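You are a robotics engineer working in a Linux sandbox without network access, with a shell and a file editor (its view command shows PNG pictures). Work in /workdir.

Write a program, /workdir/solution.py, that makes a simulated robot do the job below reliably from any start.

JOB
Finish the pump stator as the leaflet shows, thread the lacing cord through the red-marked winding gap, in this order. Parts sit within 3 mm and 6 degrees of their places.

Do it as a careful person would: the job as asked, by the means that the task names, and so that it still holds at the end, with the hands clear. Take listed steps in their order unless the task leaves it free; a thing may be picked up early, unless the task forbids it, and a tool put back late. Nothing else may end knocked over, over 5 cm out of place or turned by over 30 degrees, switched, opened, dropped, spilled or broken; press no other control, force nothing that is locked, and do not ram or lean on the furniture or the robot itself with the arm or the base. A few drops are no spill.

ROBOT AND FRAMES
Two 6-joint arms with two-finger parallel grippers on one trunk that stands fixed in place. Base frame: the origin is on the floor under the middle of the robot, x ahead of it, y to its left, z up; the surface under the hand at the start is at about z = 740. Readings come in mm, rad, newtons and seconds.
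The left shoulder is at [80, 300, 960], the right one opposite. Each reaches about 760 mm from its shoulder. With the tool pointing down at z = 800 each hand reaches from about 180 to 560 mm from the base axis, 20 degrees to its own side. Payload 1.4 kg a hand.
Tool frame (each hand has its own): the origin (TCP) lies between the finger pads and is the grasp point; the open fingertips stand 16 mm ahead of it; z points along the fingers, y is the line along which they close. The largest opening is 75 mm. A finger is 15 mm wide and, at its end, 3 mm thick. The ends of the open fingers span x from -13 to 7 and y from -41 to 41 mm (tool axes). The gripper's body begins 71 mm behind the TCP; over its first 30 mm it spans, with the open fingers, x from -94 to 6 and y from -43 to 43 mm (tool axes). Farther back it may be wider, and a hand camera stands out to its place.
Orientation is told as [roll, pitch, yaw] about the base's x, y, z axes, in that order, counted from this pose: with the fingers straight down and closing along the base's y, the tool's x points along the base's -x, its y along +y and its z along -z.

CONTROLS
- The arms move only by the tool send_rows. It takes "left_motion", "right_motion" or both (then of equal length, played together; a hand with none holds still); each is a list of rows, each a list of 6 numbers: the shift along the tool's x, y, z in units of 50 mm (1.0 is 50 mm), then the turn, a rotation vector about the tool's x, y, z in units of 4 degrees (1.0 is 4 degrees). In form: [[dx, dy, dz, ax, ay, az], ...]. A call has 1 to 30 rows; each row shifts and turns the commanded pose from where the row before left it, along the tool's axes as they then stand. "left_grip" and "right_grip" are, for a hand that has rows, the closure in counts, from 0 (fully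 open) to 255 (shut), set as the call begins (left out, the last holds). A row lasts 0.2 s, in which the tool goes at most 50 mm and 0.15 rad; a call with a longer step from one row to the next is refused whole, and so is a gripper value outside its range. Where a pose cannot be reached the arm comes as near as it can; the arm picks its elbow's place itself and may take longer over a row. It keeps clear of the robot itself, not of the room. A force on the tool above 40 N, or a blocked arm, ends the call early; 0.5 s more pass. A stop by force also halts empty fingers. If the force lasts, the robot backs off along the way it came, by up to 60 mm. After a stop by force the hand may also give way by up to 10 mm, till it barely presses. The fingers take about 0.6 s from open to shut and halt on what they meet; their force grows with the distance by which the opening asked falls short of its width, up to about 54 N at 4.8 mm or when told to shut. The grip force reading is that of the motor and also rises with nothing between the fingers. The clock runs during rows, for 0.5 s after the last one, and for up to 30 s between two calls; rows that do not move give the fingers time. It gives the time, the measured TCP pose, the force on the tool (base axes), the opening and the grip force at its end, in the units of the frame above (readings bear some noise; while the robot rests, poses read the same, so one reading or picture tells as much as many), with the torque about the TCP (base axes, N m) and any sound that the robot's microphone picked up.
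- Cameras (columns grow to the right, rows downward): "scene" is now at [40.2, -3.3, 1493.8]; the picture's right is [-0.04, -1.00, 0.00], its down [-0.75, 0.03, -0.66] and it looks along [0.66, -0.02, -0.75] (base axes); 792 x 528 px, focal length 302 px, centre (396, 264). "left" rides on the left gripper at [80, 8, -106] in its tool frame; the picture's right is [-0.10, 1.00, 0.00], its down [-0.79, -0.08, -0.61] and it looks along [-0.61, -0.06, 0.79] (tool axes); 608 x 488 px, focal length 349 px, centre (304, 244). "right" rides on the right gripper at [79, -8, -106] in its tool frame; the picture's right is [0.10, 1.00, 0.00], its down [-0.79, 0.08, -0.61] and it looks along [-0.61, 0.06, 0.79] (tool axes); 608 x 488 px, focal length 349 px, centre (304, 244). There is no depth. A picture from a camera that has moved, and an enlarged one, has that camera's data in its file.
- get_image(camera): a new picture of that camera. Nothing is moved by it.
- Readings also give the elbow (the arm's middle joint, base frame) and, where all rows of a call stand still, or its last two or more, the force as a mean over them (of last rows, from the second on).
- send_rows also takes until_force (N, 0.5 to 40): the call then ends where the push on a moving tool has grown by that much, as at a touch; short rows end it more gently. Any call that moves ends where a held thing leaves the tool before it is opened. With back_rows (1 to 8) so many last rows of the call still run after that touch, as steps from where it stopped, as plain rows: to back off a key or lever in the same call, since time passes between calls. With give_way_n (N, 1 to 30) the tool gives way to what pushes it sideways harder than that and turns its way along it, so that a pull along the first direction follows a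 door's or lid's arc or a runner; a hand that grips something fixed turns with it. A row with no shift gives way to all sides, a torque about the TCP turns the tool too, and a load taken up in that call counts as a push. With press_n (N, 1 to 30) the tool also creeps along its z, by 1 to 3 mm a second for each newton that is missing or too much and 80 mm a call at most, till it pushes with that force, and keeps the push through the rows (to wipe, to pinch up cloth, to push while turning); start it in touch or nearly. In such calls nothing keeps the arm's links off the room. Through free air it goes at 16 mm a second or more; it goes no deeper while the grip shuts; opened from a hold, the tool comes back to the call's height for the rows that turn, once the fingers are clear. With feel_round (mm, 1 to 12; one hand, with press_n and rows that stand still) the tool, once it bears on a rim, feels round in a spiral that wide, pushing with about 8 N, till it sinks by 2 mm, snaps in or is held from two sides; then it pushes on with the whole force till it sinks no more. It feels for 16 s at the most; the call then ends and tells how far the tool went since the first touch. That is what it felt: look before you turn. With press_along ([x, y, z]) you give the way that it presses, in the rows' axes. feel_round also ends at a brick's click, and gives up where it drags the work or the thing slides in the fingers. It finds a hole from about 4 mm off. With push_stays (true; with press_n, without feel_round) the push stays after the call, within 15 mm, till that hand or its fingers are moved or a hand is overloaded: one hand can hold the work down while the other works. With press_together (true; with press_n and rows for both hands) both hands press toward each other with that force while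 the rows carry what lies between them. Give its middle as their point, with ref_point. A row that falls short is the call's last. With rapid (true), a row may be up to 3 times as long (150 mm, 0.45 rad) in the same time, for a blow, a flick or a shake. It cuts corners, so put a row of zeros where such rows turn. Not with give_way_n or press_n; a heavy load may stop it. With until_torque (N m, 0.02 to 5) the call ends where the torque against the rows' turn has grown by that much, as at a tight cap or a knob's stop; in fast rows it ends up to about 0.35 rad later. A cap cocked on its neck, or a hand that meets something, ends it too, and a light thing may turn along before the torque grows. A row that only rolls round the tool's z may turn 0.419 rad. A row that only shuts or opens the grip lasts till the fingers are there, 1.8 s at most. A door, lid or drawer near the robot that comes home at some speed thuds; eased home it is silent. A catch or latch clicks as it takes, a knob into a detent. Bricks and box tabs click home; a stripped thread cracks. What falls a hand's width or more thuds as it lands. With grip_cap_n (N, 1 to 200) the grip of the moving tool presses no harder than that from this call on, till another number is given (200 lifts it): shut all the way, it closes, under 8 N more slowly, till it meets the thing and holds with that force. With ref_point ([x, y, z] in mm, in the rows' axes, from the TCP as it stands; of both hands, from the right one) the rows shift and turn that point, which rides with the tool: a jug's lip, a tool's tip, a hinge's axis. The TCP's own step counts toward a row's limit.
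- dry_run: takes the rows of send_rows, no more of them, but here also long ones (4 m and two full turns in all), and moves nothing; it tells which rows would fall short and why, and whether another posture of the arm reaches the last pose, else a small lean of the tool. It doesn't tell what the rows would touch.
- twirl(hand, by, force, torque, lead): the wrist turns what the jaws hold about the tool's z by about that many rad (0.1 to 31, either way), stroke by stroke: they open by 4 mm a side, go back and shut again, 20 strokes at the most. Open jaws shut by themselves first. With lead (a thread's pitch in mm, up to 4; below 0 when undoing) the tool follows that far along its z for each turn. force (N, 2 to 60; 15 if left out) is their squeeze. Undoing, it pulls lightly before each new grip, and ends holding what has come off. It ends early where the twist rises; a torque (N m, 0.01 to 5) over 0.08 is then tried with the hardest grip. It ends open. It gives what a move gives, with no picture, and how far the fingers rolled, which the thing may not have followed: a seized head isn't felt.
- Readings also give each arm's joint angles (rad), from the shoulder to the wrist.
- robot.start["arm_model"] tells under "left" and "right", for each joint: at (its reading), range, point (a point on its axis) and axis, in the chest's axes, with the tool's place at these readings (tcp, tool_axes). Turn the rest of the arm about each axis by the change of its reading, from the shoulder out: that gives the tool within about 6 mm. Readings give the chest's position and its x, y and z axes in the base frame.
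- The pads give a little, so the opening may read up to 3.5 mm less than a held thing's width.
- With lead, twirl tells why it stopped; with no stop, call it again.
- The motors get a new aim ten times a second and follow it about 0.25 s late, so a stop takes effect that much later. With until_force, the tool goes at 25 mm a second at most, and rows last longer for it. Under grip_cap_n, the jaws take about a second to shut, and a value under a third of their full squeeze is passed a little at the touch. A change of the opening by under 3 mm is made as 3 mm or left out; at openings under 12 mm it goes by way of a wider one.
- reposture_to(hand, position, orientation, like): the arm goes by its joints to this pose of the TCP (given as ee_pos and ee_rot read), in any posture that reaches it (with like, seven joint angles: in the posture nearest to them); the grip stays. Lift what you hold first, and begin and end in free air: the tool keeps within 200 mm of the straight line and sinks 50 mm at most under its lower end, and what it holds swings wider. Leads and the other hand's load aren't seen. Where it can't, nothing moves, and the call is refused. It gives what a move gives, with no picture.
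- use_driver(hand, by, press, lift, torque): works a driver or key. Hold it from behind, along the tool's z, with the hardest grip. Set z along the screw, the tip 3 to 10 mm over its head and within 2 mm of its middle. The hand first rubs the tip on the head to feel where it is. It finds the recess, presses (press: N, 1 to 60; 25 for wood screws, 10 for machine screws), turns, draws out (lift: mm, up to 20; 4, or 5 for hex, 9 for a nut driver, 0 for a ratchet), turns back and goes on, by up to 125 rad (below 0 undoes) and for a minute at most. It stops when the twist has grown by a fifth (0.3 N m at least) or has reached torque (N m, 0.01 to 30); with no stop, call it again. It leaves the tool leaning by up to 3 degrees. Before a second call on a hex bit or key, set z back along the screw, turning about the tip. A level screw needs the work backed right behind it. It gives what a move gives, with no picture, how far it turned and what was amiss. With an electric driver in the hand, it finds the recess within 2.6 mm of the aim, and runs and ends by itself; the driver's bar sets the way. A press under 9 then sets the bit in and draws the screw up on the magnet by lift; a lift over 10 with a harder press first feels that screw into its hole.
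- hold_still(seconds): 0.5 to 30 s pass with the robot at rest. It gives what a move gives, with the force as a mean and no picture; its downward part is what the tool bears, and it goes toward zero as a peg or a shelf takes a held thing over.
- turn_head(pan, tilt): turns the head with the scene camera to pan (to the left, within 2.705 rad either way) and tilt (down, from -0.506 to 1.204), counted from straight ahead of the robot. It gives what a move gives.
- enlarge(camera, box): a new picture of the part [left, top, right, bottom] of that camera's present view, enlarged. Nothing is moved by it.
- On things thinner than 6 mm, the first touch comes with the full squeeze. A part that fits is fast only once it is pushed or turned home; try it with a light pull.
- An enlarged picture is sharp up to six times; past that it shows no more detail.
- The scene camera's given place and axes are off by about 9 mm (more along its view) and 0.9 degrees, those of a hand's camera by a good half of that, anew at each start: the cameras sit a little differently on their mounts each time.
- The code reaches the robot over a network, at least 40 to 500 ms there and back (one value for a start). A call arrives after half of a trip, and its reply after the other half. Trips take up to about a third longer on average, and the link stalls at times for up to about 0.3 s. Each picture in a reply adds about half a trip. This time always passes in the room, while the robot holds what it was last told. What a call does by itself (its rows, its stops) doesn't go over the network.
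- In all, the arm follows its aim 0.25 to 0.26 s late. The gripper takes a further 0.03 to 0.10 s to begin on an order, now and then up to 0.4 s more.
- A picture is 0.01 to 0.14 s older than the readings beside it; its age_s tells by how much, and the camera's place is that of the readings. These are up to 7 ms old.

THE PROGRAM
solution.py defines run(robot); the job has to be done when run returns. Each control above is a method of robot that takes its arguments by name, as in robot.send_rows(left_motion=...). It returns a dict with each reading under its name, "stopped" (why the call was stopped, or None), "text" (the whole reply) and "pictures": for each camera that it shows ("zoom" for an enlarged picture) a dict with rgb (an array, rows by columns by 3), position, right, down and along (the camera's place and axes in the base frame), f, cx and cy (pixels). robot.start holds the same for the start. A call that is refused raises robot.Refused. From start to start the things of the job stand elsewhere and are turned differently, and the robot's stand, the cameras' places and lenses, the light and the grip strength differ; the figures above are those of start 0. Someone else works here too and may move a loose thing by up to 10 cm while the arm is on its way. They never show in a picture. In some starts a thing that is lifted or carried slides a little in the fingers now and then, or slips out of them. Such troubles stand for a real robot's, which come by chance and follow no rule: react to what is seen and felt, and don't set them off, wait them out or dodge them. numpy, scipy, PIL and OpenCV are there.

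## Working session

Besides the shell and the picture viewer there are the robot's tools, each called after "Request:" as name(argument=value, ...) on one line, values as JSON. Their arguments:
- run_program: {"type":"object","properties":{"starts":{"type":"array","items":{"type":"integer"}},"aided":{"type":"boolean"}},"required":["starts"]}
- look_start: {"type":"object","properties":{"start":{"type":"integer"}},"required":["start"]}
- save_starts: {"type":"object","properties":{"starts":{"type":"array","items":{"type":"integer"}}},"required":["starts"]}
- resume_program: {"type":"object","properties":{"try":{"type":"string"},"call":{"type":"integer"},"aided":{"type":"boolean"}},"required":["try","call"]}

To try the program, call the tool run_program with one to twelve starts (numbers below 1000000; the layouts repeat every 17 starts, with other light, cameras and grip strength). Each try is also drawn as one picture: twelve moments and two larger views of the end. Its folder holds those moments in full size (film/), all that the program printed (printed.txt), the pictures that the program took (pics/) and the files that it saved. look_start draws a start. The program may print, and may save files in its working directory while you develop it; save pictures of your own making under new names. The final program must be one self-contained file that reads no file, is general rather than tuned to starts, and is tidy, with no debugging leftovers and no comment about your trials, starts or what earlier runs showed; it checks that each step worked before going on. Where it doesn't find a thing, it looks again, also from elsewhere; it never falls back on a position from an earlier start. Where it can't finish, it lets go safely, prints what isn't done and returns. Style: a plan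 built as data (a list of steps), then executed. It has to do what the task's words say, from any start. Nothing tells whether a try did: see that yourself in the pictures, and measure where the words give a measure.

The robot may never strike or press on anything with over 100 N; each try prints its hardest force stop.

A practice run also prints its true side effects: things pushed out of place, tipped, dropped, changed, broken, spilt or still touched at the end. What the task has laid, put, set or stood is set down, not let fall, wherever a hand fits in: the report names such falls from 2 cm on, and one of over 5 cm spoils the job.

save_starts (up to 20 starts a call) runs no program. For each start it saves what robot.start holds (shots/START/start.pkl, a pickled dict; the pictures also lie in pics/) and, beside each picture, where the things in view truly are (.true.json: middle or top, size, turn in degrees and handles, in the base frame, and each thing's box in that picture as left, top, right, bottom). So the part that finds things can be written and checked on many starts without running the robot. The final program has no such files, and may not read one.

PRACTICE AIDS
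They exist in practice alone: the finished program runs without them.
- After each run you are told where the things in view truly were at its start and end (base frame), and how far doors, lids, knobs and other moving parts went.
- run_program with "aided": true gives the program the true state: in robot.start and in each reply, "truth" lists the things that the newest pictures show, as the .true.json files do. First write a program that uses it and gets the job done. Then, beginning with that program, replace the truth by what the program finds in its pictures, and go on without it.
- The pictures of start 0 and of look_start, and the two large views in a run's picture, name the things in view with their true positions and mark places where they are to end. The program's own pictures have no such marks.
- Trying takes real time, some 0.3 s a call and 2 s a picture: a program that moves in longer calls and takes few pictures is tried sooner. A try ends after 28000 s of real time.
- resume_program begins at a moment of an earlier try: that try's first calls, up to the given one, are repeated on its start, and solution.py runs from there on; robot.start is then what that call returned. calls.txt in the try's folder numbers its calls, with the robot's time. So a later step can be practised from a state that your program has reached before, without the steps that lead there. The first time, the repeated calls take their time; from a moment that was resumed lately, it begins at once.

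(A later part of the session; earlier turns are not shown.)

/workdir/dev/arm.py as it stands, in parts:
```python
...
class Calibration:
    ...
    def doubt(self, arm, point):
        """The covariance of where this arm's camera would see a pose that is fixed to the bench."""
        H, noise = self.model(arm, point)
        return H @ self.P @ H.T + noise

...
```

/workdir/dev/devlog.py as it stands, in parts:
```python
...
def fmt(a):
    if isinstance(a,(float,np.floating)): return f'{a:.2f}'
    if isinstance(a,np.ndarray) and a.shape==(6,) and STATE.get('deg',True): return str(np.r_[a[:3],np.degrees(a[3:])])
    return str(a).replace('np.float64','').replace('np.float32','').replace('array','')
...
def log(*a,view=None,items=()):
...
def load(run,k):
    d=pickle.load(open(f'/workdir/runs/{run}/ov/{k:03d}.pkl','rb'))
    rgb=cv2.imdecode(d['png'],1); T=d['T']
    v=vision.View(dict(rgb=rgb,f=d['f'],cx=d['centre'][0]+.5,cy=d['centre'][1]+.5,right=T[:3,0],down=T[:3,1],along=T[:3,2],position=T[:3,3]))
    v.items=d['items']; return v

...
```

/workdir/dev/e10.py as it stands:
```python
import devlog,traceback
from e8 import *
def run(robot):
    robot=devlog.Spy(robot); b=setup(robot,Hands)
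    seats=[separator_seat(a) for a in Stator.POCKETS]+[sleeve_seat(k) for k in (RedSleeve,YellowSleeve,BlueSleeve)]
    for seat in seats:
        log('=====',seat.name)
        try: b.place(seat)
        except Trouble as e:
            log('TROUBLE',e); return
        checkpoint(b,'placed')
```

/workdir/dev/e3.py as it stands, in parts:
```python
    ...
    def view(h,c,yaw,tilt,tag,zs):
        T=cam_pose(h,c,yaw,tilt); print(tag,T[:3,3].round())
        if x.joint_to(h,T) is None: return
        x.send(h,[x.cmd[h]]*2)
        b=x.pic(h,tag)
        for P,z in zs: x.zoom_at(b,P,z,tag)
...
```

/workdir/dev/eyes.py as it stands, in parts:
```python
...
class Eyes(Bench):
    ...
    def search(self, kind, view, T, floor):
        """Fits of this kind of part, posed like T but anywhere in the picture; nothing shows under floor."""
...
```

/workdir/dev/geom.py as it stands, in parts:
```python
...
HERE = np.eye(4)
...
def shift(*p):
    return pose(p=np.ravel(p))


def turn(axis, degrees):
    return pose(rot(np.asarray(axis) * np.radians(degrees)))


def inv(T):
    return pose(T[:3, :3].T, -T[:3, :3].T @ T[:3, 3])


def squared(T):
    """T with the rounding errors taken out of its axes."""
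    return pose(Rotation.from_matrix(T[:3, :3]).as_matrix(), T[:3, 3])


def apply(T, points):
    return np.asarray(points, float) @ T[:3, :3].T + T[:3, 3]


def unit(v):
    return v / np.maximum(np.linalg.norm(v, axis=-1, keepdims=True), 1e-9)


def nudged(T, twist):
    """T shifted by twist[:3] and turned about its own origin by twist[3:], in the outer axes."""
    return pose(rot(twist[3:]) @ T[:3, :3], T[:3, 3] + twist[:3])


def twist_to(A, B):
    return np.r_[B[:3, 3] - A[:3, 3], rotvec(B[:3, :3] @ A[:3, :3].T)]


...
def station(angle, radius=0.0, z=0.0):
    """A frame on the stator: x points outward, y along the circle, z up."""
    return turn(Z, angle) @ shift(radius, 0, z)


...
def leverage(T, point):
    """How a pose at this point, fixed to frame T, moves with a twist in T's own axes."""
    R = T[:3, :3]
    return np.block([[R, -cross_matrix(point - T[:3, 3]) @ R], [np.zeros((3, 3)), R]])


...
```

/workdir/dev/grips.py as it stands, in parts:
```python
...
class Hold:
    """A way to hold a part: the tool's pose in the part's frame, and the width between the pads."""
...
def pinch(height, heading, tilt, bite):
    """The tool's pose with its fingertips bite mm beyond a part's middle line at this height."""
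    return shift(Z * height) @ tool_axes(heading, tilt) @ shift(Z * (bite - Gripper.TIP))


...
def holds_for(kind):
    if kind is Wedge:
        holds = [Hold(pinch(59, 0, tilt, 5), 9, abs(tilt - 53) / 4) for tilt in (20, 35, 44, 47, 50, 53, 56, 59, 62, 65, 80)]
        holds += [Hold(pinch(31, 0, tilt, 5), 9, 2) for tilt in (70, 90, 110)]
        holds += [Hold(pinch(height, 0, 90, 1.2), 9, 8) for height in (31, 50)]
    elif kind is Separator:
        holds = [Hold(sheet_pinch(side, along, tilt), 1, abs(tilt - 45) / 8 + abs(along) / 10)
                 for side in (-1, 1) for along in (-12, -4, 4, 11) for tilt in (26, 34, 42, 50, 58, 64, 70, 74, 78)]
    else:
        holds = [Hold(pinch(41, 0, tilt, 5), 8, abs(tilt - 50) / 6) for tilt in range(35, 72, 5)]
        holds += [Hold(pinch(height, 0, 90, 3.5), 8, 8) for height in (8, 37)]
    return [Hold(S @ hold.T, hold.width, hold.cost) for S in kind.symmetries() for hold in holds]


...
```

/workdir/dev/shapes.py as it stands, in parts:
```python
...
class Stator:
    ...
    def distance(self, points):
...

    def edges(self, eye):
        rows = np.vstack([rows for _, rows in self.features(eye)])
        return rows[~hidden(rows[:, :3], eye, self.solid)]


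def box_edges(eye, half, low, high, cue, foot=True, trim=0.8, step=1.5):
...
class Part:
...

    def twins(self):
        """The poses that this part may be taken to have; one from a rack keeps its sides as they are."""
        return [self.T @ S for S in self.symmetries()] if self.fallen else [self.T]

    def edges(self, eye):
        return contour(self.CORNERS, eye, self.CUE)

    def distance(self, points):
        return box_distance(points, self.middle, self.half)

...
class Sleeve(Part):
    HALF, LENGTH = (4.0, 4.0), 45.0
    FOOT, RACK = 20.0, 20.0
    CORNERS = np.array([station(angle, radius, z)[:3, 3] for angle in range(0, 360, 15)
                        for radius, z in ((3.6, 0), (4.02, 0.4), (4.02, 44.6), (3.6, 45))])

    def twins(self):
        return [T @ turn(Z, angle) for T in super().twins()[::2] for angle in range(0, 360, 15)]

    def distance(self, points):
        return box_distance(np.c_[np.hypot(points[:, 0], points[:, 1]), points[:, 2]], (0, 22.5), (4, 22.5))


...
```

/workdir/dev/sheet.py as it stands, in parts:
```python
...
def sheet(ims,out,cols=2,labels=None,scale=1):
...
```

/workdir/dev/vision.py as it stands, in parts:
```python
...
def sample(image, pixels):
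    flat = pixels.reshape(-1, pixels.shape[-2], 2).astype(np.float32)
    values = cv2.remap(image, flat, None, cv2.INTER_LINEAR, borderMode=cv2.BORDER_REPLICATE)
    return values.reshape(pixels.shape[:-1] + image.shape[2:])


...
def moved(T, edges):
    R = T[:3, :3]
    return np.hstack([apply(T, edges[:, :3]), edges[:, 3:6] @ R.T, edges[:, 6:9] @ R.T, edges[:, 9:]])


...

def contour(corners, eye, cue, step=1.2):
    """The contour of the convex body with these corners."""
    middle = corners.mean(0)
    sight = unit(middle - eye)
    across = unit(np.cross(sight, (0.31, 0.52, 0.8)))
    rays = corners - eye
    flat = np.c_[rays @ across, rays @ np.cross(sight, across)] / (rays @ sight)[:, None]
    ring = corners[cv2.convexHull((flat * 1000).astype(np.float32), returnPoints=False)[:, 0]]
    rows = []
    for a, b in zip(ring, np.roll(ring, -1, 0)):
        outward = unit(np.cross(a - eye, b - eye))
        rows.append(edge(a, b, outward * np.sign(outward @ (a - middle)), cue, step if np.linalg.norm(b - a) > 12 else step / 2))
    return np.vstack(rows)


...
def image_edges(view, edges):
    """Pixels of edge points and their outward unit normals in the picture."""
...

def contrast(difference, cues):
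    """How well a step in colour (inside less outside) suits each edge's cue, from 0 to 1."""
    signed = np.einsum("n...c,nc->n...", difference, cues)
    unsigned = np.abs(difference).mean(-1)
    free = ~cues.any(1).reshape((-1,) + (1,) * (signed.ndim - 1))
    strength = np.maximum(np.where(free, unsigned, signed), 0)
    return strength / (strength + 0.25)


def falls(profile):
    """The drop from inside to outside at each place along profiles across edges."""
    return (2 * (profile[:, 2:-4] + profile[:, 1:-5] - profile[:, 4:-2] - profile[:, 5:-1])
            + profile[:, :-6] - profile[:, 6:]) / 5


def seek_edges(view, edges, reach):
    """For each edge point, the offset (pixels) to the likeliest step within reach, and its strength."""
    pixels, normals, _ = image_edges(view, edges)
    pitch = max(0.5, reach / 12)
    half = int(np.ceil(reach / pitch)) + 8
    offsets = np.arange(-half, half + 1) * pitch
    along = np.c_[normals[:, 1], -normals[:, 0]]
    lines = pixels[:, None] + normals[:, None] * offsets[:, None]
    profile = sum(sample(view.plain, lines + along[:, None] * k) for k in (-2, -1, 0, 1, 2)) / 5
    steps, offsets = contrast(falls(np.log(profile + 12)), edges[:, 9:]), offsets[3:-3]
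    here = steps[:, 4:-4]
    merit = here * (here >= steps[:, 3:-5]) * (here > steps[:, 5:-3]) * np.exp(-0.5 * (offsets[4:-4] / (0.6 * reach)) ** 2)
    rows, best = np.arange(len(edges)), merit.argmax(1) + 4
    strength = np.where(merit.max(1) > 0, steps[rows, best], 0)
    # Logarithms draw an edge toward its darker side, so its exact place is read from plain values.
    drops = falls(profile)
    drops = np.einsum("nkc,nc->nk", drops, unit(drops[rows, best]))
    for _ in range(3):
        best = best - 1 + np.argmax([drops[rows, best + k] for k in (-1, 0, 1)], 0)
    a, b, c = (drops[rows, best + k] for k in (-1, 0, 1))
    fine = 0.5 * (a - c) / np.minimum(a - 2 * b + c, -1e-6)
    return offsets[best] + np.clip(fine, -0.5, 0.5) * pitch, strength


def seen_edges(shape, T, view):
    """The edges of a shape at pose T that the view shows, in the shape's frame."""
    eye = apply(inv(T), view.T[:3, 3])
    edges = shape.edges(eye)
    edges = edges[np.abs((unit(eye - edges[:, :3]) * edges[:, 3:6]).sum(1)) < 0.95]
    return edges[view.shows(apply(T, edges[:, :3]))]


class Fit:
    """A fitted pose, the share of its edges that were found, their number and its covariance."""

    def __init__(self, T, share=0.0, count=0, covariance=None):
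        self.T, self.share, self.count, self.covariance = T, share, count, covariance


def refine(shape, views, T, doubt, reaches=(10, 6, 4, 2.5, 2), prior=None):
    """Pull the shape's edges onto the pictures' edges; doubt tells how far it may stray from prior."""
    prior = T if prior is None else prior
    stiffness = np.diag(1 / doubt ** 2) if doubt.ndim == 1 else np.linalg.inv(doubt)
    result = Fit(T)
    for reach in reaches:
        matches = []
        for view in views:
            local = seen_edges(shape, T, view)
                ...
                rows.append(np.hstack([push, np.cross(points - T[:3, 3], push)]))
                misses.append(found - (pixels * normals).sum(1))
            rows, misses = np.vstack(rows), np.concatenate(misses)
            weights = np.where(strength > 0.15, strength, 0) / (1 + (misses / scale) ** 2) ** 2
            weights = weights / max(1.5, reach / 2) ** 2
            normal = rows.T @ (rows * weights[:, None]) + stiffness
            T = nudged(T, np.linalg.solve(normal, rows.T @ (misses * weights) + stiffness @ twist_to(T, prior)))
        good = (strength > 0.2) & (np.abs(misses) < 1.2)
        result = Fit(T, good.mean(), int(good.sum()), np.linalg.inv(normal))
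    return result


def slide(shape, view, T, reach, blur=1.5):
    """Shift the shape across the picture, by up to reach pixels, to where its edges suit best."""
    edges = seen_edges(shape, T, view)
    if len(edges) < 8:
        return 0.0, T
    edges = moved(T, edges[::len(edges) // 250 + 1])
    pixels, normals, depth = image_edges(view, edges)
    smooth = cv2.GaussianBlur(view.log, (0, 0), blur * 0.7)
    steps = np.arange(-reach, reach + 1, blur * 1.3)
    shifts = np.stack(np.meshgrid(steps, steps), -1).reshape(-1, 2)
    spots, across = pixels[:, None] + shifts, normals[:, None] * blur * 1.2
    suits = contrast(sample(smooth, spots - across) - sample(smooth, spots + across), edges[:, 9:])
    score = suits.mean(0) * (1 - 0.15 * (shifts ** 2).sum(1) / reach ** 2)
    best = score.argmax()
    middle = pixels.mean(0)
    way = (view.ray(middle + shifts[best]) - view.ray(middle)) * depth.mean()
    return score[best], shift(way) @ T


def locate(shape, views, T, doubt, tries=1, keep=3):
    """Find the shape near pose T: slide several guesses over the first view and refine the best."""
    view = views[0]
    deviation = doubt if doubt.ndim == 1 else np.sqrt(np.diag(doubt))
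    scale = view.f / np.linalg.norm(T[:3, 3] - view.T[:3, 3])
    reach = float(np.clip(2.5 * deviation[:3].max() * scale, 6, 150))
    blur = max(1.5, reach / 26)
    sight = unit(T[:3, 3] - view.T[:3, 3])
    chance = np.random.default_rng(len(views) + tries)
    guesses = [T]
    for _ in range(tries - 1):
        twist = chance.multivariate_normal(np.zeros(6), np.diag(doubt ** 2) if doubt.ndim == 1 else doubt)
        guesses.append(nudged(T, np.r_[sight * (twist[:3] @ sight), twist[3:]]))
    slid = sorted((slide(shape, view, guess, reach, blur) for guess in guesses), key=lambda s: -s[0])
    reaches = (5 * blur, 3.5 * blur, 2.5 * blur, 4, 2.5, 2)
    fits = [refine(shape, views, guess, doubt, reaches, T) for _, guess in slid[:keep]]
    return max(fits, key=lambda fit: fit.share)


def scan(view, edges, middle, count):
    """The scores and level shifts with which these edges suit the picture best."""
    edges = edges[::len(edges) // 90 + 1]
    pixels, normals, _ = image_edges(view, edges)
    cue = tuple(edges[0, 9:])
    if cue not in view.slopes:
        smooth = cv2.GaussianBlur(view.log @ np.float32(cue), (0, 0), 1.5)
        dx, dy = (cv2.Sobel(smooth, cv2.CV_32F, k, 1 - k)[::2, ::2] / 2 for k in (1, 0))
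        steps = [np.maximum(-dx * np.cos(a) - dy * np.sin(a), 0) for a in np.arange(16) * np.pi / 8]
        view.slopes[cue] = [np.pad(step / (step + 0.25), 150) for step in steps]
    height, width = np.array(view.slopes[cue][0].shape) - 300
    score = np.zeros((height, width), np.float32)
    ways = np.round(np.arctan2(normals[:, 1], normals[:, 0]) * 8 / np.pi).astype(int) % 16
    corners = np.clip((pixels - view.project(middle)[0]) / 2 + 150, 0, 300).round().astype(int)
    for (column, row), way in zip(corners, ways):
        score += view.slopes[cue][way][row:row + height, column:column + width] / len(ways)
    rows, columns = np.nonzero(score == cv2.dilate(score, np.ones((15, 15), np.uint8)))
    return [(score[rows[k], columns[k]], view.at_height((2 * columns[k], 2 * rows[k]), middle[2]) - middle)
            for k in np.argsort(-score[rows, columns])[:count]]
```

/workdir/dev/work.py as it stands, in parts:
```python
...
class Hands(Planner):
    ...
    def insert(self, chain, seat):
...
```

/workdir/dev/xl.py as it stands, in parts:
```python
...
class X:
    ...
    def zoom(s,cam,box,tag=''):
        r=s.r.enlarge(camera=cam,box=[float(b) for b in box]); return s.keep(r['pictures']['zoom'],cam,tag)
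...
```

View /workdir/start0/pics/000_scene.png

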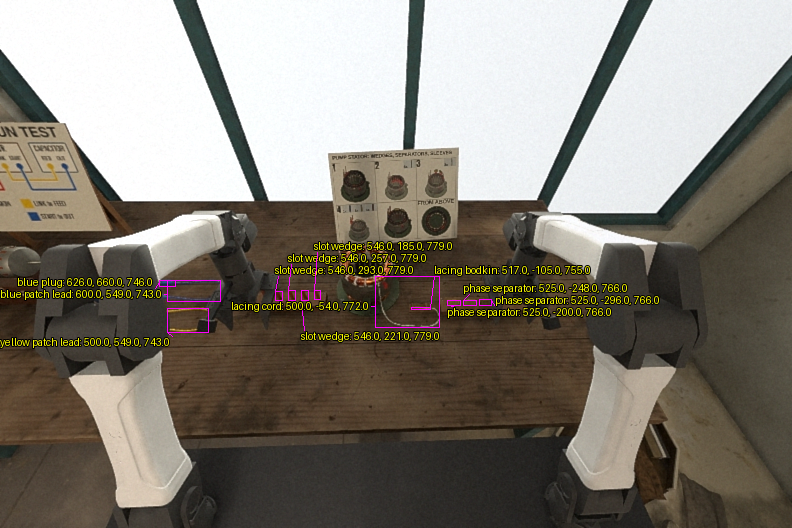

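```bash
cd /workdir; grep -n "untrim\|squared" dev/*.py | head; cat solution.py; ls runs/002_start0/pics runs/005_start7/pics runs/007_start16/pics | grep -c png; cat dev/sheet.py
```

```text
dev/arm.py:22:        self.offsets, self.untrimmed = np.zeros(6), None
dev/arm.py:124:        return self.untrimmed is not None
dev/arm.py:129:            self.untrimmed = self.linkage.root
dev/arm.py:130:        self.linkage.root = squared(T @ self.linkage.root)
dev/arm.py:132:    def untrim(self):
dev/arm.py:134:            self.linkage.root, self.untrimmed = self.untrimmed, None
dev/arm.py:165:                arm.untrimmed = T @ arm.untrimmed
dev/bench.py:102:        arm.untrim()
dev/geom.py:43:def squared(T):
import sys
sys.path.insert(0,'/workdir/dev')
from e10 import run
63
import sys,pickle,cv2,numpy as np
def sheet(ims,out,cols=2,labels=None,scale=1):
    H=max(i.shape[0] for i in ims); W=max(i.shape[1] for i in ims)
    rows=(len(ims)+cols-1)//cols; m=np.zeros((rows*H,cols*W,3),np.uint8)
    for k,i in enumerate(ims):
        i=np.ascontiguousarray(i).copy()
        if labels: cv2.putText(i,str(labels[k]),(4,18),0,0.6,(255,255,0),2)
        m[k//cols*H:k//cols*H+i.shape[0],k%cols*W:k%cols*W+i.shape[1]]=i
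    if scale!=1: m=cv2.resize(m,None,fx=scale,fy=scale,interpolation=cv2.INTER_AREA)
    cv2.imwrite(out,m[:,:,::-1])
if __name__=='__main__':
    P=pickle.load(open(sys.argv[1]+'/pics.pkl','rb'))
    if len(sys.argv)==2:
        for i,p in enumerate(P): print(i,p['cam'],p['tag'],p['rgb'].shape,p['f'])
    else:
        idx=[int(a) for a in sys.argv[2].split(',')]
        sheet([P[i]['rgb'] if P[i]['cam']=='scene' else P[i]['rgb'][::-1,::-1] for i in idx],'/tmp/s.png',int(sys.argv[3]) if len(sys.argv)>3 else 2,idx,float(sys.argv[4]) if len(sys.argv)>4 else 1)
```

```bash
cd /workdir; cat > /tmp/a.py <<'E'
import cv2,numpy as np,glob
ims=[]
for r in ('016_start0','016_start18','016_start28','017_start24'):
    fs=sorted(glob.glob(f'/workdir/runs/{r}/pics/*zoom.png'))
    big=[f for f in fs if cv2.imread(f).shape[1]>700]
    print(r,[f[-12:] for f in big])
    ims.append(cv2.imread(big[2]))
cv2.imwrite('/tmp/s.png',np.vstack([np.hstack(ims[:2]),np.hstack(ims[2:])]))
E
python3 /tmp/a.py
```

```text
016_start0 ['007_zoom.png', '008_zoom.png', '009_zoom.png', '010_zoom.png']
016_start18 ['007_zoom.png', '008_zoom.png', '009_zoom.png', '010_zoom.png']
016_start28 ['007_zoom.png', '008_zoom.png', '009_zoom.png', '010_zoom.png']
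017_start24 ['007_zoom.png', '008_zoom.png', '009_zoom.png', '010_zoom.png']
```

View /tmp/s.png

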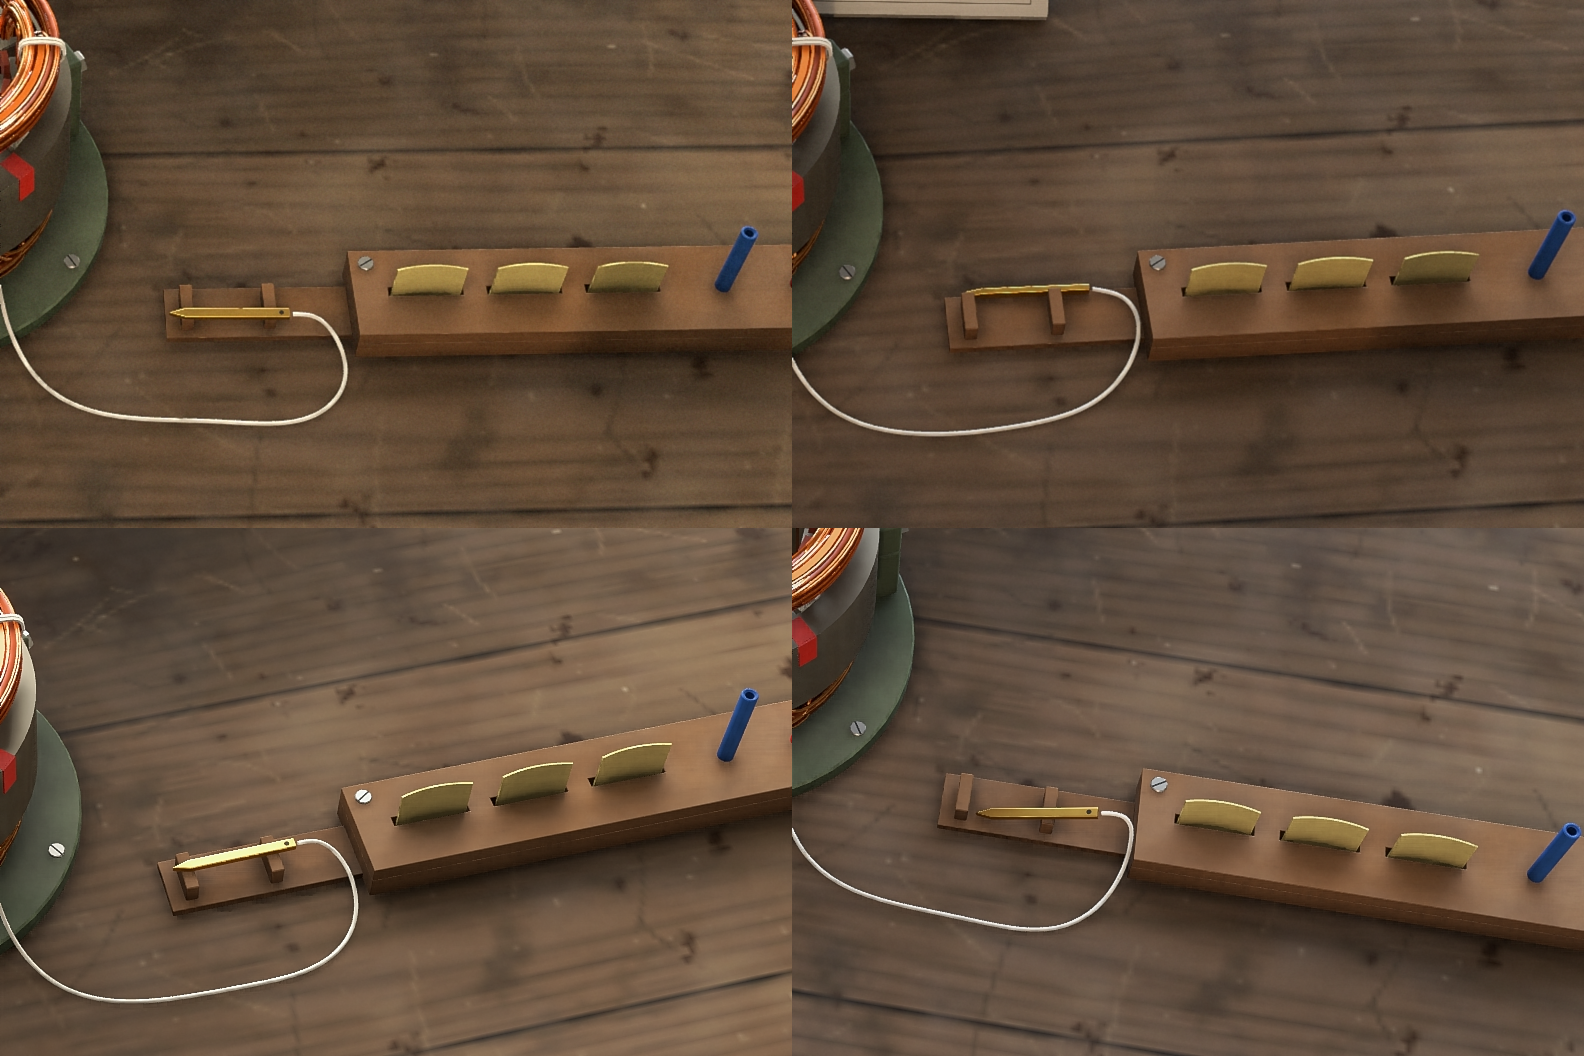

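```bash
cd /workdir/dev
python3 - <<'E'
s=open('vision.py').read()
old=s[s.index("def contrast("):s.index("def falls(")]
new='''def contrast(difference, cues):
    """How well a step in colour (inside less outside) suits each edge's cue."""
    signed = np.einsum("n...c,nc->n...", difference, cues)
    unsigned = np.abs(difference).mean(-1)
    free = ~cues.any(1).reshape((-1,) + (1,) * (signed.ndim - 1))
    return np.maximum(np.where(free, unsigned, signed), 0)


def saturated(strength):
    return strength / (strength + 0.25)


'''
s=s.replace(old,new)
s=s.replace("half = int(np.ceil(reach / pitch)) + 8\n","half = int(np.ceil(reach / pitch)) + 18\n")
s=s.replace('''    steps, offsets = contrast(falls(np.log(profile + 12)), edges[:, 9:]), offsets[3:-3]
''','''    steps = contrast(falls(np.log(profile + 12)), edges[:, 9:])
    # The soft border of a shadow goes on falling to both sides; a true edge does not.
    steps = saturated(np.maximum(steps[:, 10:-10] - np.minimum(steps[:, :-20], steps[:, 20:]), 0))
    profile, offsets = profile[:, 10:-10], offsets[13:-13]
''')
s=s.replace("suits = contrast(sample(smooth, spots - across) - sample(smooth, spots + across), edges[:, 9:])","suits = saturated(contrast(sample(smooth, spots - across) - sample(smooth, spots + across), edges[:, 9:]))")
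s=s.replace("np.pad(step / (step + 0.25), 150)","np.pad(saturated(step), 150)")
old=s[s.index("class Fit:"):s.index("def refine(")]
new='''# A fitted pose, the share of its edges that were found, their number, the pose's covariance,
# and a finer measure than the share by which to compare fits.
Fit = collections.namedtuple("Fit", "T share count covariance merit", defaults=(0.0, 0, None, 0.0))


'''
s=s.replace(old,new)
s=s.replace("result = Fit(T, good.mean(), int(good.sum()), np.linalg.inv(normal))","""merit = (np.minimum(strength / 0.4, 1) / (1 + misses ** 2)).sum() / (len(misses) + 4)
        result = Fit(T, good.mean(), int(good.sum()), np.linalg.inv(normal), merit)""")
old=s[s.index("    view = views[0]\n    deviation"):s.index("def scan(")]
new='''    view = views[0]
    covariance = np.diag(doubt ** 2) if doubt.ndim == 1 else doubt
    scale = view.f / np.linalg.norm(T[:3, 3] - view.T[:3, 3])
    reach = float(np.clip(2.5 * np.sqrt(np.diag(covariance)[:3].max()) * scale, 6, 150))
    blur = max(1.5, reach / 26)
    sight = unit(T[:3, 3] - view.T[:3, 3])
    chance = np.random.default_rng(len(views) + tries)
    guesses = [T]
    for depth in np.linspace(-2, 2, tries - 1) * np.sqrt(sight @ covariance[:3, :3] @ sight):
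        guesses.append(nudged(T, np.r_[sight * depth, chance.multivariate_normal(np.zeros(6), covariance)[3:]]))
    slid = sorted((slide(shape, view, guess, reach, blur) for guess in guesses), key=lambda s: -s[0])
    reaches = (5 * blur, 3.5 * blur, 2.5 * blur, 4, 2.5, 2)
    fits = [refine(shape, views, guess, doubt, reaches, T) for _, guess in slid[:keep]]
    return max(fits, key=lambda fit: fit.merit)


'''
s=s.replace(old,new)
open('vision.py','w').write(s)
E
cat > /tmp/a.py <<'E'
import devlog,pickle,glob,re,time
devlog.STATE['offline']=True
from work import *
import shapes
def cp(run,c):
    b=pickle.load(open(f'/workdir/runs/{run}/cp/{c}.pkl','rb'))
    for a in b.arms: a.untrimmed=None
    return b
for run,c,side,ks in (('017_start0',171,1,(53,55,57,59)),('017_start0',171,1,(65,67,69,71)),('017_start0',171,1,(77,79,81)),('017_start18',172,1,(58,60,62,64,70,72)),('017_start24',157,0,(53,55,57,59))):
    b=cp(run,c); arm=b.arms[side]
    for k in ks:
        v=devlog.load(run,k); n,T=v.items[0]; v.T=squared(v.T); T=squared(T)
        part=getattr(shapes,n)(T); tool=v.T@inv(arm.mount)
        v.screens=[lambda p: arm.gripper.distance(apply(inv(tool),p),arm.opening)<0.8]
        lever=leverage(tool,T[:3,3]); t=time.time()
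        f=locate(part,[v],T,lever@np.diag(Hands.SLID**2)@lever.T,10,3)
        g=refine(part,[v],T,lever@np.diag(Hands.SNUG**2)@lever.T,(8,5,3,2))
        print(run,k,n,f'{f.share:.2f} {f.merit:.2f} | {g.share:.2f} {g.merit:.2f}',devlog.fmt(twist_to(HERE,inv(T)@f.T)),'foot in tool',(inv(tool)@f.T)[:3,3],np.sqrt(np.diag(f.covariance))[:3],f'{time.time()-t:.2f}')
E
./py /tmp/a.py
```

```text
017_start0 53 RedSleeve 0.89 0.81 | 0.89 0.79 [-2.05 -0.22  0.34 -0.33 -0.07  0.05] foot in tool [38.74  1.68 25.02] [1.64 0.16 0.23] 0.32
017_start0 55 RedSleeve 0.76 0.71 | 0.74 0.67 [-0.57  0.08  0.2  -0.03 -1.35  0.19] foot in tool [38.08  1.71 26.67] [2.16 2.06 0.31] 0.27
017_start0 57 RedSleeve 0.93 0.79 | 0.90 0.70 [ 3.87  0.46 -0.37  0.17 -6.06  0.46] foot in tool [36.63  2.28 31.36] [1.32 1.2  0.27] 0.25
017_start0 59 RedSleeve 0.88 0.74 | 0.89 0.70 [ 2.15  0.19 -0.12 -0.07 -4.43  0.37] foot in tool [37.05  2.04 29.92] [1.51 1.37 0.28] 0.24
017_start0 65 YellowSleeve 0.76 0.63 | 0.81 0.66 [-0.37  0.22 -0.05  0.3   1.99 -0.08] foot in tool [37.26  0.95 31.22] [2.83 2.1  0.32] 0.26
017_start0 67 YellowSleeve 0.94 0.83 | 0.93 0.80 [-0.68  0.01  0.09  0.04  0.98 -0.06] foot in tool [37.36  0.71 30.92] [1.73 3.57 0.62] 0.24
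017_start0 69 YellowSleeve 0.91 0.79 | 0.91 0.76 [-2.17 -0.07  0.29 -0.03  3.23 -0.15] foot in tool [37.61  0.76 29.58] [1.37 2.85 0.48] 0.25
017_start0 71 YellowSleeve 0.93 0.81 | 0.94 0.79 [-0.64  0.    0.1   0.    1.95 -0.04] foot in tool [37.11  0.83 31.14] [1.4  2.89 0.48] 0.25
017_start0 77 BlueSleeve 0.95 0.85 | 0.94 0.81 [-0.81  0.15 -0.23  0.32 -0.19  0.21] foot in tool [38.22  1.18 33.04] [0.94 1.6  0.44] 0.30
017_start0 79 BlueSleeve 0.95 0.87 | 0.95 0.77 [-4.52 -0.55 -0.93 -0.48  3.56  0.19] foot in tool [36.82  1.52 37.37] [1.79 2.63 0.8 ] 0.27
017_start0 81 BlueSleeve 0.95 0.83 | 0.95 0.79 [-2.92 -0.59 -0.48 -0.47  2.32  0.25] foot in tool [37.34  1.36 35.79] [1.65 2.6  0.79] 0.27
017_start18 58 RedSleeve 0.72 0.66 | 0.53 0.47 [-6.07 -0.17 -1.23  0.1   3.93  0.35] foot in tool [34.52  0.95 37.45] [2.45 1.34 0.52] 0.27
017_start18 60 RedSleeve 0.97 0.91 | 0.97 0.90 [ 1.53  0.07  0.26  0.07 -1.47 -0.04] foot in tool [37.29  0.41 29.2 ] [1.57 1.33 0.27] 0.25
017_start18 62 RedSleeve 0.95 0.84 | 0.89 0.82 [ 2.24  0.15  0.46  0.15 -1.57 -0.11] foot in tool [37.39  0.55 28.93] [1.17 1.01 0.18] 0.26
017_start18 64 RedSleeve 0.93 0.81 | 0.90 0.82 [ 2.44  0.2   0.51  0.19 -1.82 -0.15] foot in tool [37.37  0.55 28.92] [1.19 1.03 0.19] 0.28
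017_start18 70 YellowSleeve 0.93 0.83 | 0.93 0.84 [-0.17 -0.53  0.1  -0.28  0.33  0.52] foot in tool [33.29  0.75 32.41] [0.74 2.04 0.51] 0.26
017_start18 72 YellowSleeve 0.91 0.83 | 0.90 0.72 [ 0.93 -0.28 -0.08 -0.41 -1.58 -0.07] foot in tool [34.2   0.56 29.95] [0.95 4.16 0.9 ] 0.26
017_start24 53 RedSleeve 0.99 0.91 | 0.97 0.91 [-0.59  0.08  0.19  0.14  0.46 -0.04] foot in tool [33.69 -0.83 32.75] [0.25 1.19 0.38] 0.28
017_start24 55 RedSleeve 0.97 0.91 | 0.96 0.90 [-0.37  0.06  0.16  0.12 -0.6  -0.07] foot in tool [33.48 -0.89 33.41] [0.82 2.56 0.83] 0.23
017_start24 57 RedSleeve 0.99 0.92 | 0.99 0.92 [-0.16  0.04  0.06  0.09 -0.3  -0.09] foot in tool [33.47 -0.94 33.6 ] [0.61 1.96 0.61] 0.25
017_start24 59 RedSleeve 0.99 0.92 | 0.99 0.92 [-0.13  0.04  0.07  0.08 -0.54 -0.06] foot in tool [33.49 -0.92 33.39] [0.56 1.75 0.51] 0.25
```

```bash
cd /workdir/dev; cat > /tmp/b.py <<'E'
exec(open('/tmp/a.py').read().split("for run,c")[0])
from sheet import sheet
ims=[]
for run,c,side,k in (('017_start24',157,0,53),('017_start0',171,1,53),('017_start18',172,1,58),('017_start0',171,1,77)):
    b=cp(run,c); arm=b.arms[side]
    v=devlog.load(run,k); n,T=v.items[0]; v.T=squared(v.T); T=squared(T)
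    part=getattr(shapes,n)(T); tool=v.T@inv(arm.mount)
    v.screens=[lambda p: arm.gripper.distance(apply(inv(tool),p),6)<0.8]
    lever=leverage(tool,T[:3,3])
    f=locate(part,[v],T,lever@np.diag(Hands.SLID**2)@lever.T,10,3)
    im=v.rgb.copy(); S=3; im=cv2.resize((255*(im/255)**0.6).astype(np.uint8),None,fx=S,fy=S,interpolation=cv2.INTER_CUBIC)
    e=moved(f.T,seen_edges(part,f.T,v)); px,nn,_=image_edges(v,e); off,st=seek_edges(v,e,2.5)
    for p,o,s in zip(px,off,st): cv2.circle(im,tuple(np.round((p+.5)*S-.5).astype(int)),2,(0,255,0) if s>.2 and abs(o)<1.2 else (255,0,255),-1)
    c=((px.min(0)+px.max(0))/2*S).astype(int)
    ims.append(im[max(c[1]-520,0):c[1]+520,c[0]-200:c[0]+200][::-1,::-1]); print(arm.opening,v.f)
sheet(ims,'/tmp/s.png',4)
E
./py /tmp/b.py
```

```text
6.0 739.9
6.2 733.7
6.0 816.4
6.2 744.0
```

View /tmp/s.png

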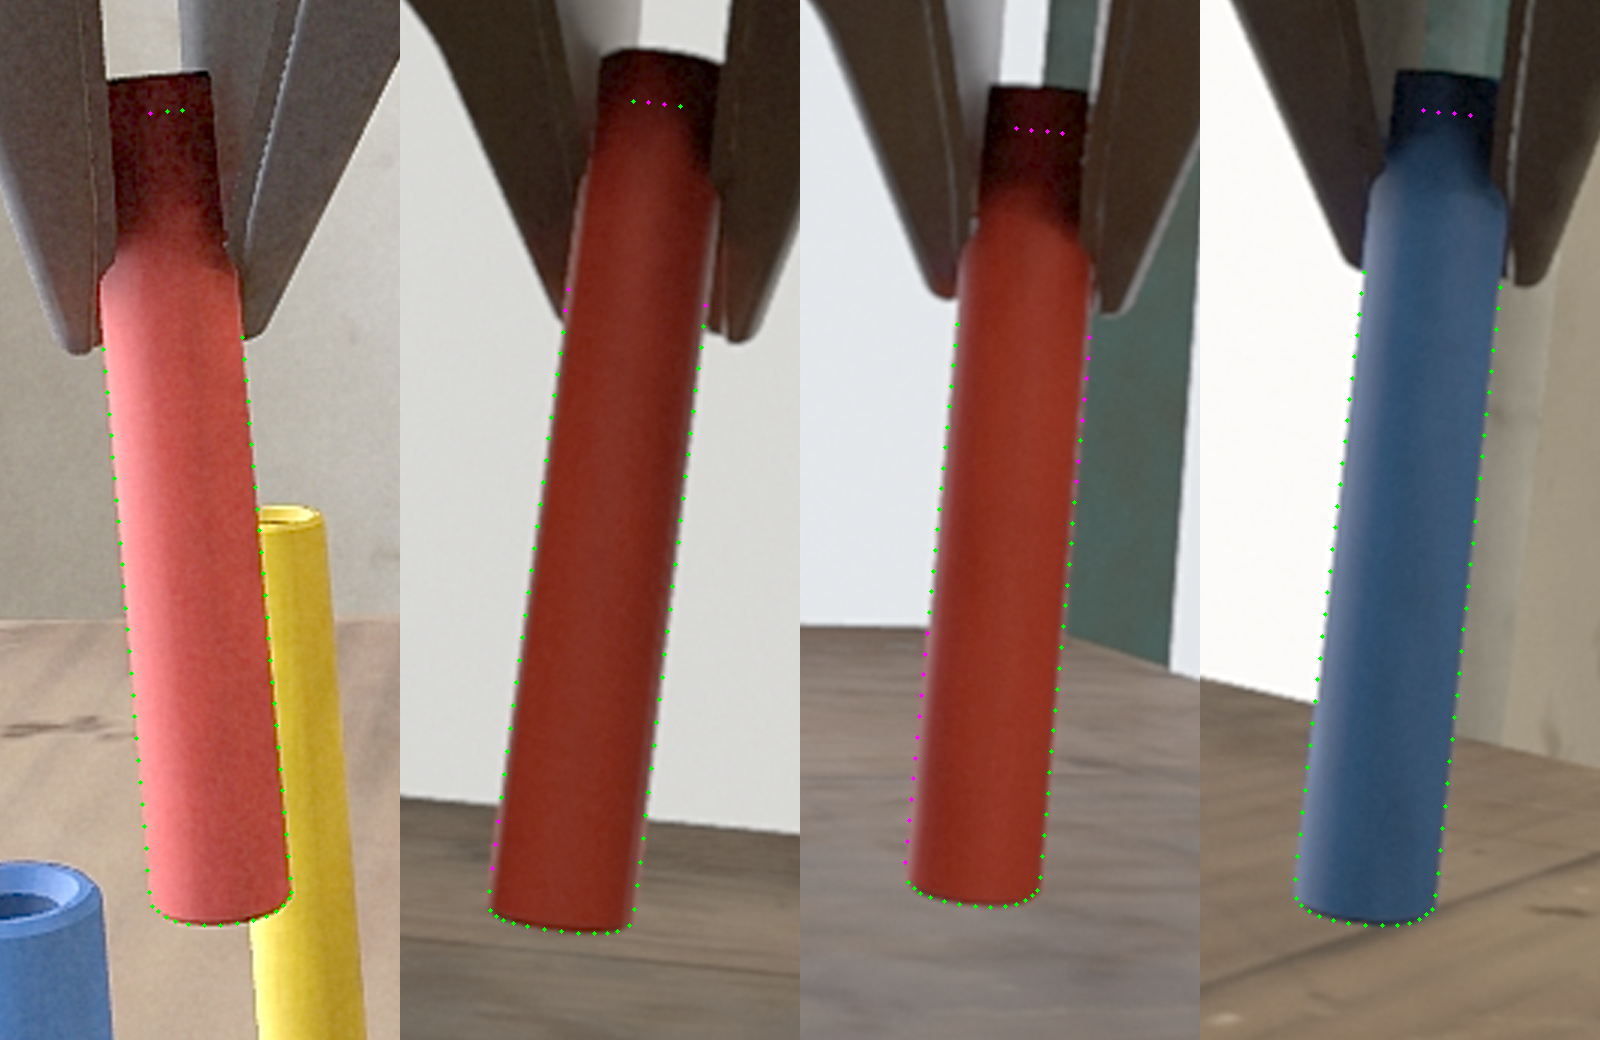

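```bash
cd /workdir/dev; cat > /tmp/b.py <<'E'
exec(open('/tmp/a.py').read().split("for run,c")[0])
def corners(R): return np.array([station(angle, radius, z)[:3, 3] for angle in range(0, 360, 15) for radius, z in ((R-.4, 0), (R, 0.4), (R, 44.6), (R-.4, 45))])
for run,c,side,k in (('017_start24',157,0,53),('017_start24',157,0,57),('017_start0',171,1,53),('017_start0',171,1,69),('017_start18',172,1,58),('017_start18',172,1,70),('017_start0',171,1,77)):
    b=cp(run,c); arm=b.arms[side]
    v=devlog.load(run,k); n,T=v.items[0]; v.T=squared(v.T); T=squared(T)
    part=getattr(shapes,n)(T); tool=v.T@inv(arm.mount)
    v.screens=[lambda p: arm.gripper.distance(apply(inv(tool),p),6)<0.8]
    out=[]
    for R in (3.6,3.7,3.8,3.9,4.0):
        part.CORNERS=corners(R)
        T0=shift(7*unit(v.T[:3,3]-T[:3,3]))@T
        f=locate(part,[v],T0,np.r_[5,5,5,np.radians([1,1,1])],10,4)
        out.append(f"{f.share:.2f}/{f.merit:.2f} d{np.linalg.norm(apply(f.T,part.middle)-v.T[:3,3]):.1f}")
    print(run,k,f'{np.linalg.norm(part.centre-v.T[:3,3]):.1f}',' | '.join(out))
E
./py /tmp/b.py; grep -o '"name": "red lead sleeve[^}]*' ../shots/0/pics/*scene*.true.json | head -2; python3 -c "
import json,glob
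for t in json.load(open(glob.glob('/workdir/shots/0/pics/*scene*.true.json')[0]))['things']+json.load(open(glob.glob('/workdir/shots/0/pics/*right*.true.json')[0]))['things']:
    if 'sleeve' in t['name'] or 'separ' in t['name']: print(t)"
```

```text
017_start24 53 131.1 0.72/0.64 d124.1 | 0.76/0.69 d124.1 | 0.97/0.90 d124.2 | 0.99/0.85 d124.5 | 0.61/0.64 d124.5
017_start24 57 131.3 0.66/0.67 d123.9 | 0.96/0.78 d123.9 | 0.97/0.91 d124.0 | 0.99/0.87 d124.6 | 0.93/0.87 d129.0
017_start0 53 130.2 0.68/0.68 d119.3 | 0.90/0.76 d119.4 | 0.78/0.74 d120.0 | 0.77/0.77 d123.9 | 0.79/0.78 d126.9
017_start0 69 134.3 0.79/0.65 d131.1 | 0.82/0.70 d125.6 | 0.79/0.74 d128.8 | 0.99/0.80 d131.0 | 0.96/0.79 d131.4
017_start18 58 145.4 0.92/0.80 d142.2 | 0.91/0.83 d142.3 | 0.83/0.71 d142.6 | 0.62/0.58 d142.6 | 0.59/0.54 d142.6
017_start18 70 146.7 0.61/0.56 d140.7 | 0.74/0.69 d136.0 | 0.99/0.86 d140.5 | 0.97/0.86 d141.1 | 0.66/0.67 d141.4
017_start0 77 132.1 0.85/0.75 d120.5 | 0.88/0.78 d123.4 | 0.96/0.85 d126.1 | 0.93/0.82 d128.6 | 0.94/0.81 d131.2
{'name': 'phase separator', 'centre': [525.0, -200.0, 766.0], 'size': [34.0, 3.0, 28.0], 'yaw': -90.0, 'tilt': 0, 'foot_top_z': [752.0, 780.0], 'box': [447, 300, 460, 305]}
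{'name': 'phase separator', 'centre': [525.0, -248.0, 766.0], 'size': [34.0, 3.0, 28.0], 'yaw': -90.0, 'tilt': 0, 'foot_top_z': [752.0, 780.0], 'box': [463, 300, 476, 305]}
{'name': 'phase separator', 'centre': [525.0, -296.0, 766.0], 'size': [34.0, 3.0, 28.0], 'yaw': -90.0, 'tilt': 0, 'foot_top_z': [752.0, 780.0], 'box': [479, 299, 491, 305]}
{'name': 'blue lead sleeve', 'centre': [525.0, -345.0, 782.0], 'size': [8.0, 8.0, 45.0], 'yaw': -90.0, 'tilt': 0, 'foot_top_z': [760.0, 805.0]}
{'name': 'phase separator', 'centre': [525.0, -200.0, 766.0], 'size': [34.0, 3.0, 28.0], 'yaw': -90.0, 'tilt': 0, 'foot_top_z': [752.0, 780.0], 'box': [396, 283, 406, 303]}
{'name': 'phase separator', 'centre': [525.0, -248.0, 766.0], 'size': [34.0, 3.0, 28.0], 'yaw': -90.0, 'tilt': 0, 'foot_top_z': [752.0, 780.0], 'box': [341, 277, 384, 300]}
{'name': 'phase separator', 'centre': [525.0, -296.0, 766.0], 'size': [34.0, 3.0, 28.0], 'yaw': -90.0, 'tilt': 0, 'foot_top_z': [752.0, 780.0], 'box': [284, 271, 325, 294]}
{'name': 'blue lead sleeve', 'centre': [525.0, -345.0, 782.0], 'size': [8.0, 8.0, 45.0], 'yaw': -90.0, 'tilt': 0, 'foot_top_z': [760.0, 805.0], 'box': [233, 266, 252, 311]}
```

```bash
cd /workdir/dev; python3 - <<'E'
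s=open('shapes.py').read()
s=s.replace("HALF, LENGTH = (4.0, 4.0), 45.0","HALF, LENGTH = (3.8, 3.8), 45.0")
s=s.replace("((3.6, 0), (4.02, 0.4), (4.02, 44.6), (3.6, 45))","((3.4, 0), (3.82, 0.4), (3.82, 44.6), (3.4, 45))")
s=s.replace("(0, 22.5), (4, 22.5))","(0, 22.5), (3.8, 22.5))")
s=s.replace('''    def twins(self):
        return [T @ turn(Z, angle) for T in super()''','''    def edges(self, eye):
        return contour(self.CORNERS, eye, self.CUE, (1.5, 0.3))

    def twins(self):
        return [T @ turn(Z, angle) for T in super()''')
open('shapes.py','w').write(s)
s=open('vision.py').read()
s=s.replace('''def contour(corners, eye, cue, step=1.2):
    """The contour of the convex body with these corners."""''','''def contour(corners, eye, cue, steps=(1.2, 0.6)):
    """The contour of the convex body with these corners; steps are for long and for short edges."""''')
s=s.replace("cue, step if np.linalg.norm(b - a) > 12 else step / 2))","cue, steps[int(np.linalg.norm(b - a) < 12)]))")
open('vision.py','w').write(s)
s=open('grips.py').read()
s=s.replace("Hold(pinch(41, 0, tilt, 5), 8,","Hold(pinch(41, 0, tilt, 5), 7.6,").replace("Hold(pinch(height, 0, 90, 3.5), 8, 8)","Hold(pinch(height, 0, 90, 3.5), 7.6, 8)")
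open('grips.py','w').write(s)
E
grep -h 'SEATED\|=====' ../runs/016_start*/log.txt | cut -c1-120; cd ..; python3 - <<'E'
import cv2,numpy as np,re,sys
sys.path.insert(0,'/workdir/dev')
from sheet import sheet
ims=[];lab=[]
for r in ('016_start0','016_start18','016_start28'):
    for l in open(f'runs/{r}/log.txt'):
        if 'SEATED' in l:
            k=int(re.search(r'ov(\d+)',l)[1]); ims.append(cv2.imread(f'runs/{r}/ov/{k:03d}.jpg')[:,:,::-1]); lab.append(f'{r} {k}')
sheet(ims,'/tmp/s.png',3,lab,0.9)
E
```

```text
  122 c30 t92 ===== slot wedge at 56.25 degrees 
  376 c104 t245 SEATED 0.63 26 [ 0.05  0.25 -0.13 -0.14  0.16  0.15] [ov33]
  376 c104 t245 ===== slot wedge at 33.75 degrees 
  481 c139 t307 SEATED 0.83 29 [ 0.25  0.21 -0.07 -0.87  0.55 -0.35] [ov46]
  481 c139 t307 ===== phase separator at 22.5 degrees 
  116 c30 t90 ===== slot wedge at 56.25 degrees 
  225 c68 t157 SEATED 0.67 18 [ 0.02  0.12 -0.34 -0.41  0.01  0.03] [ov24]
  225 c68 t157 ===== slot wedge at 33.75 degrees 
  331 c103 t217 SEATED 0.51 22 [ 0.08 -0.13 -0.    0.13  0.18 -0.14] [ov37]
  331 c103 t217 ===== phase separator at 22.5 degrees 
  127 c29 t98 ===== slot wedge at 56.25 degrees 
  271 c68 t180 SEATED 0.45 25 [ 0.05  0.4  -0.22  0.29  0.24  0.11] [ov24]
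  271 c68 t180 ===== slot wedge at 33.75 degrees 
  404 c104 t248 SEATED 0.43 25 [ 0.07  0.06 -0.21  0.27  0.18  0.18] [ov37]
  404 c104 t248 ===== phase separator at 22.5 degrees 
```

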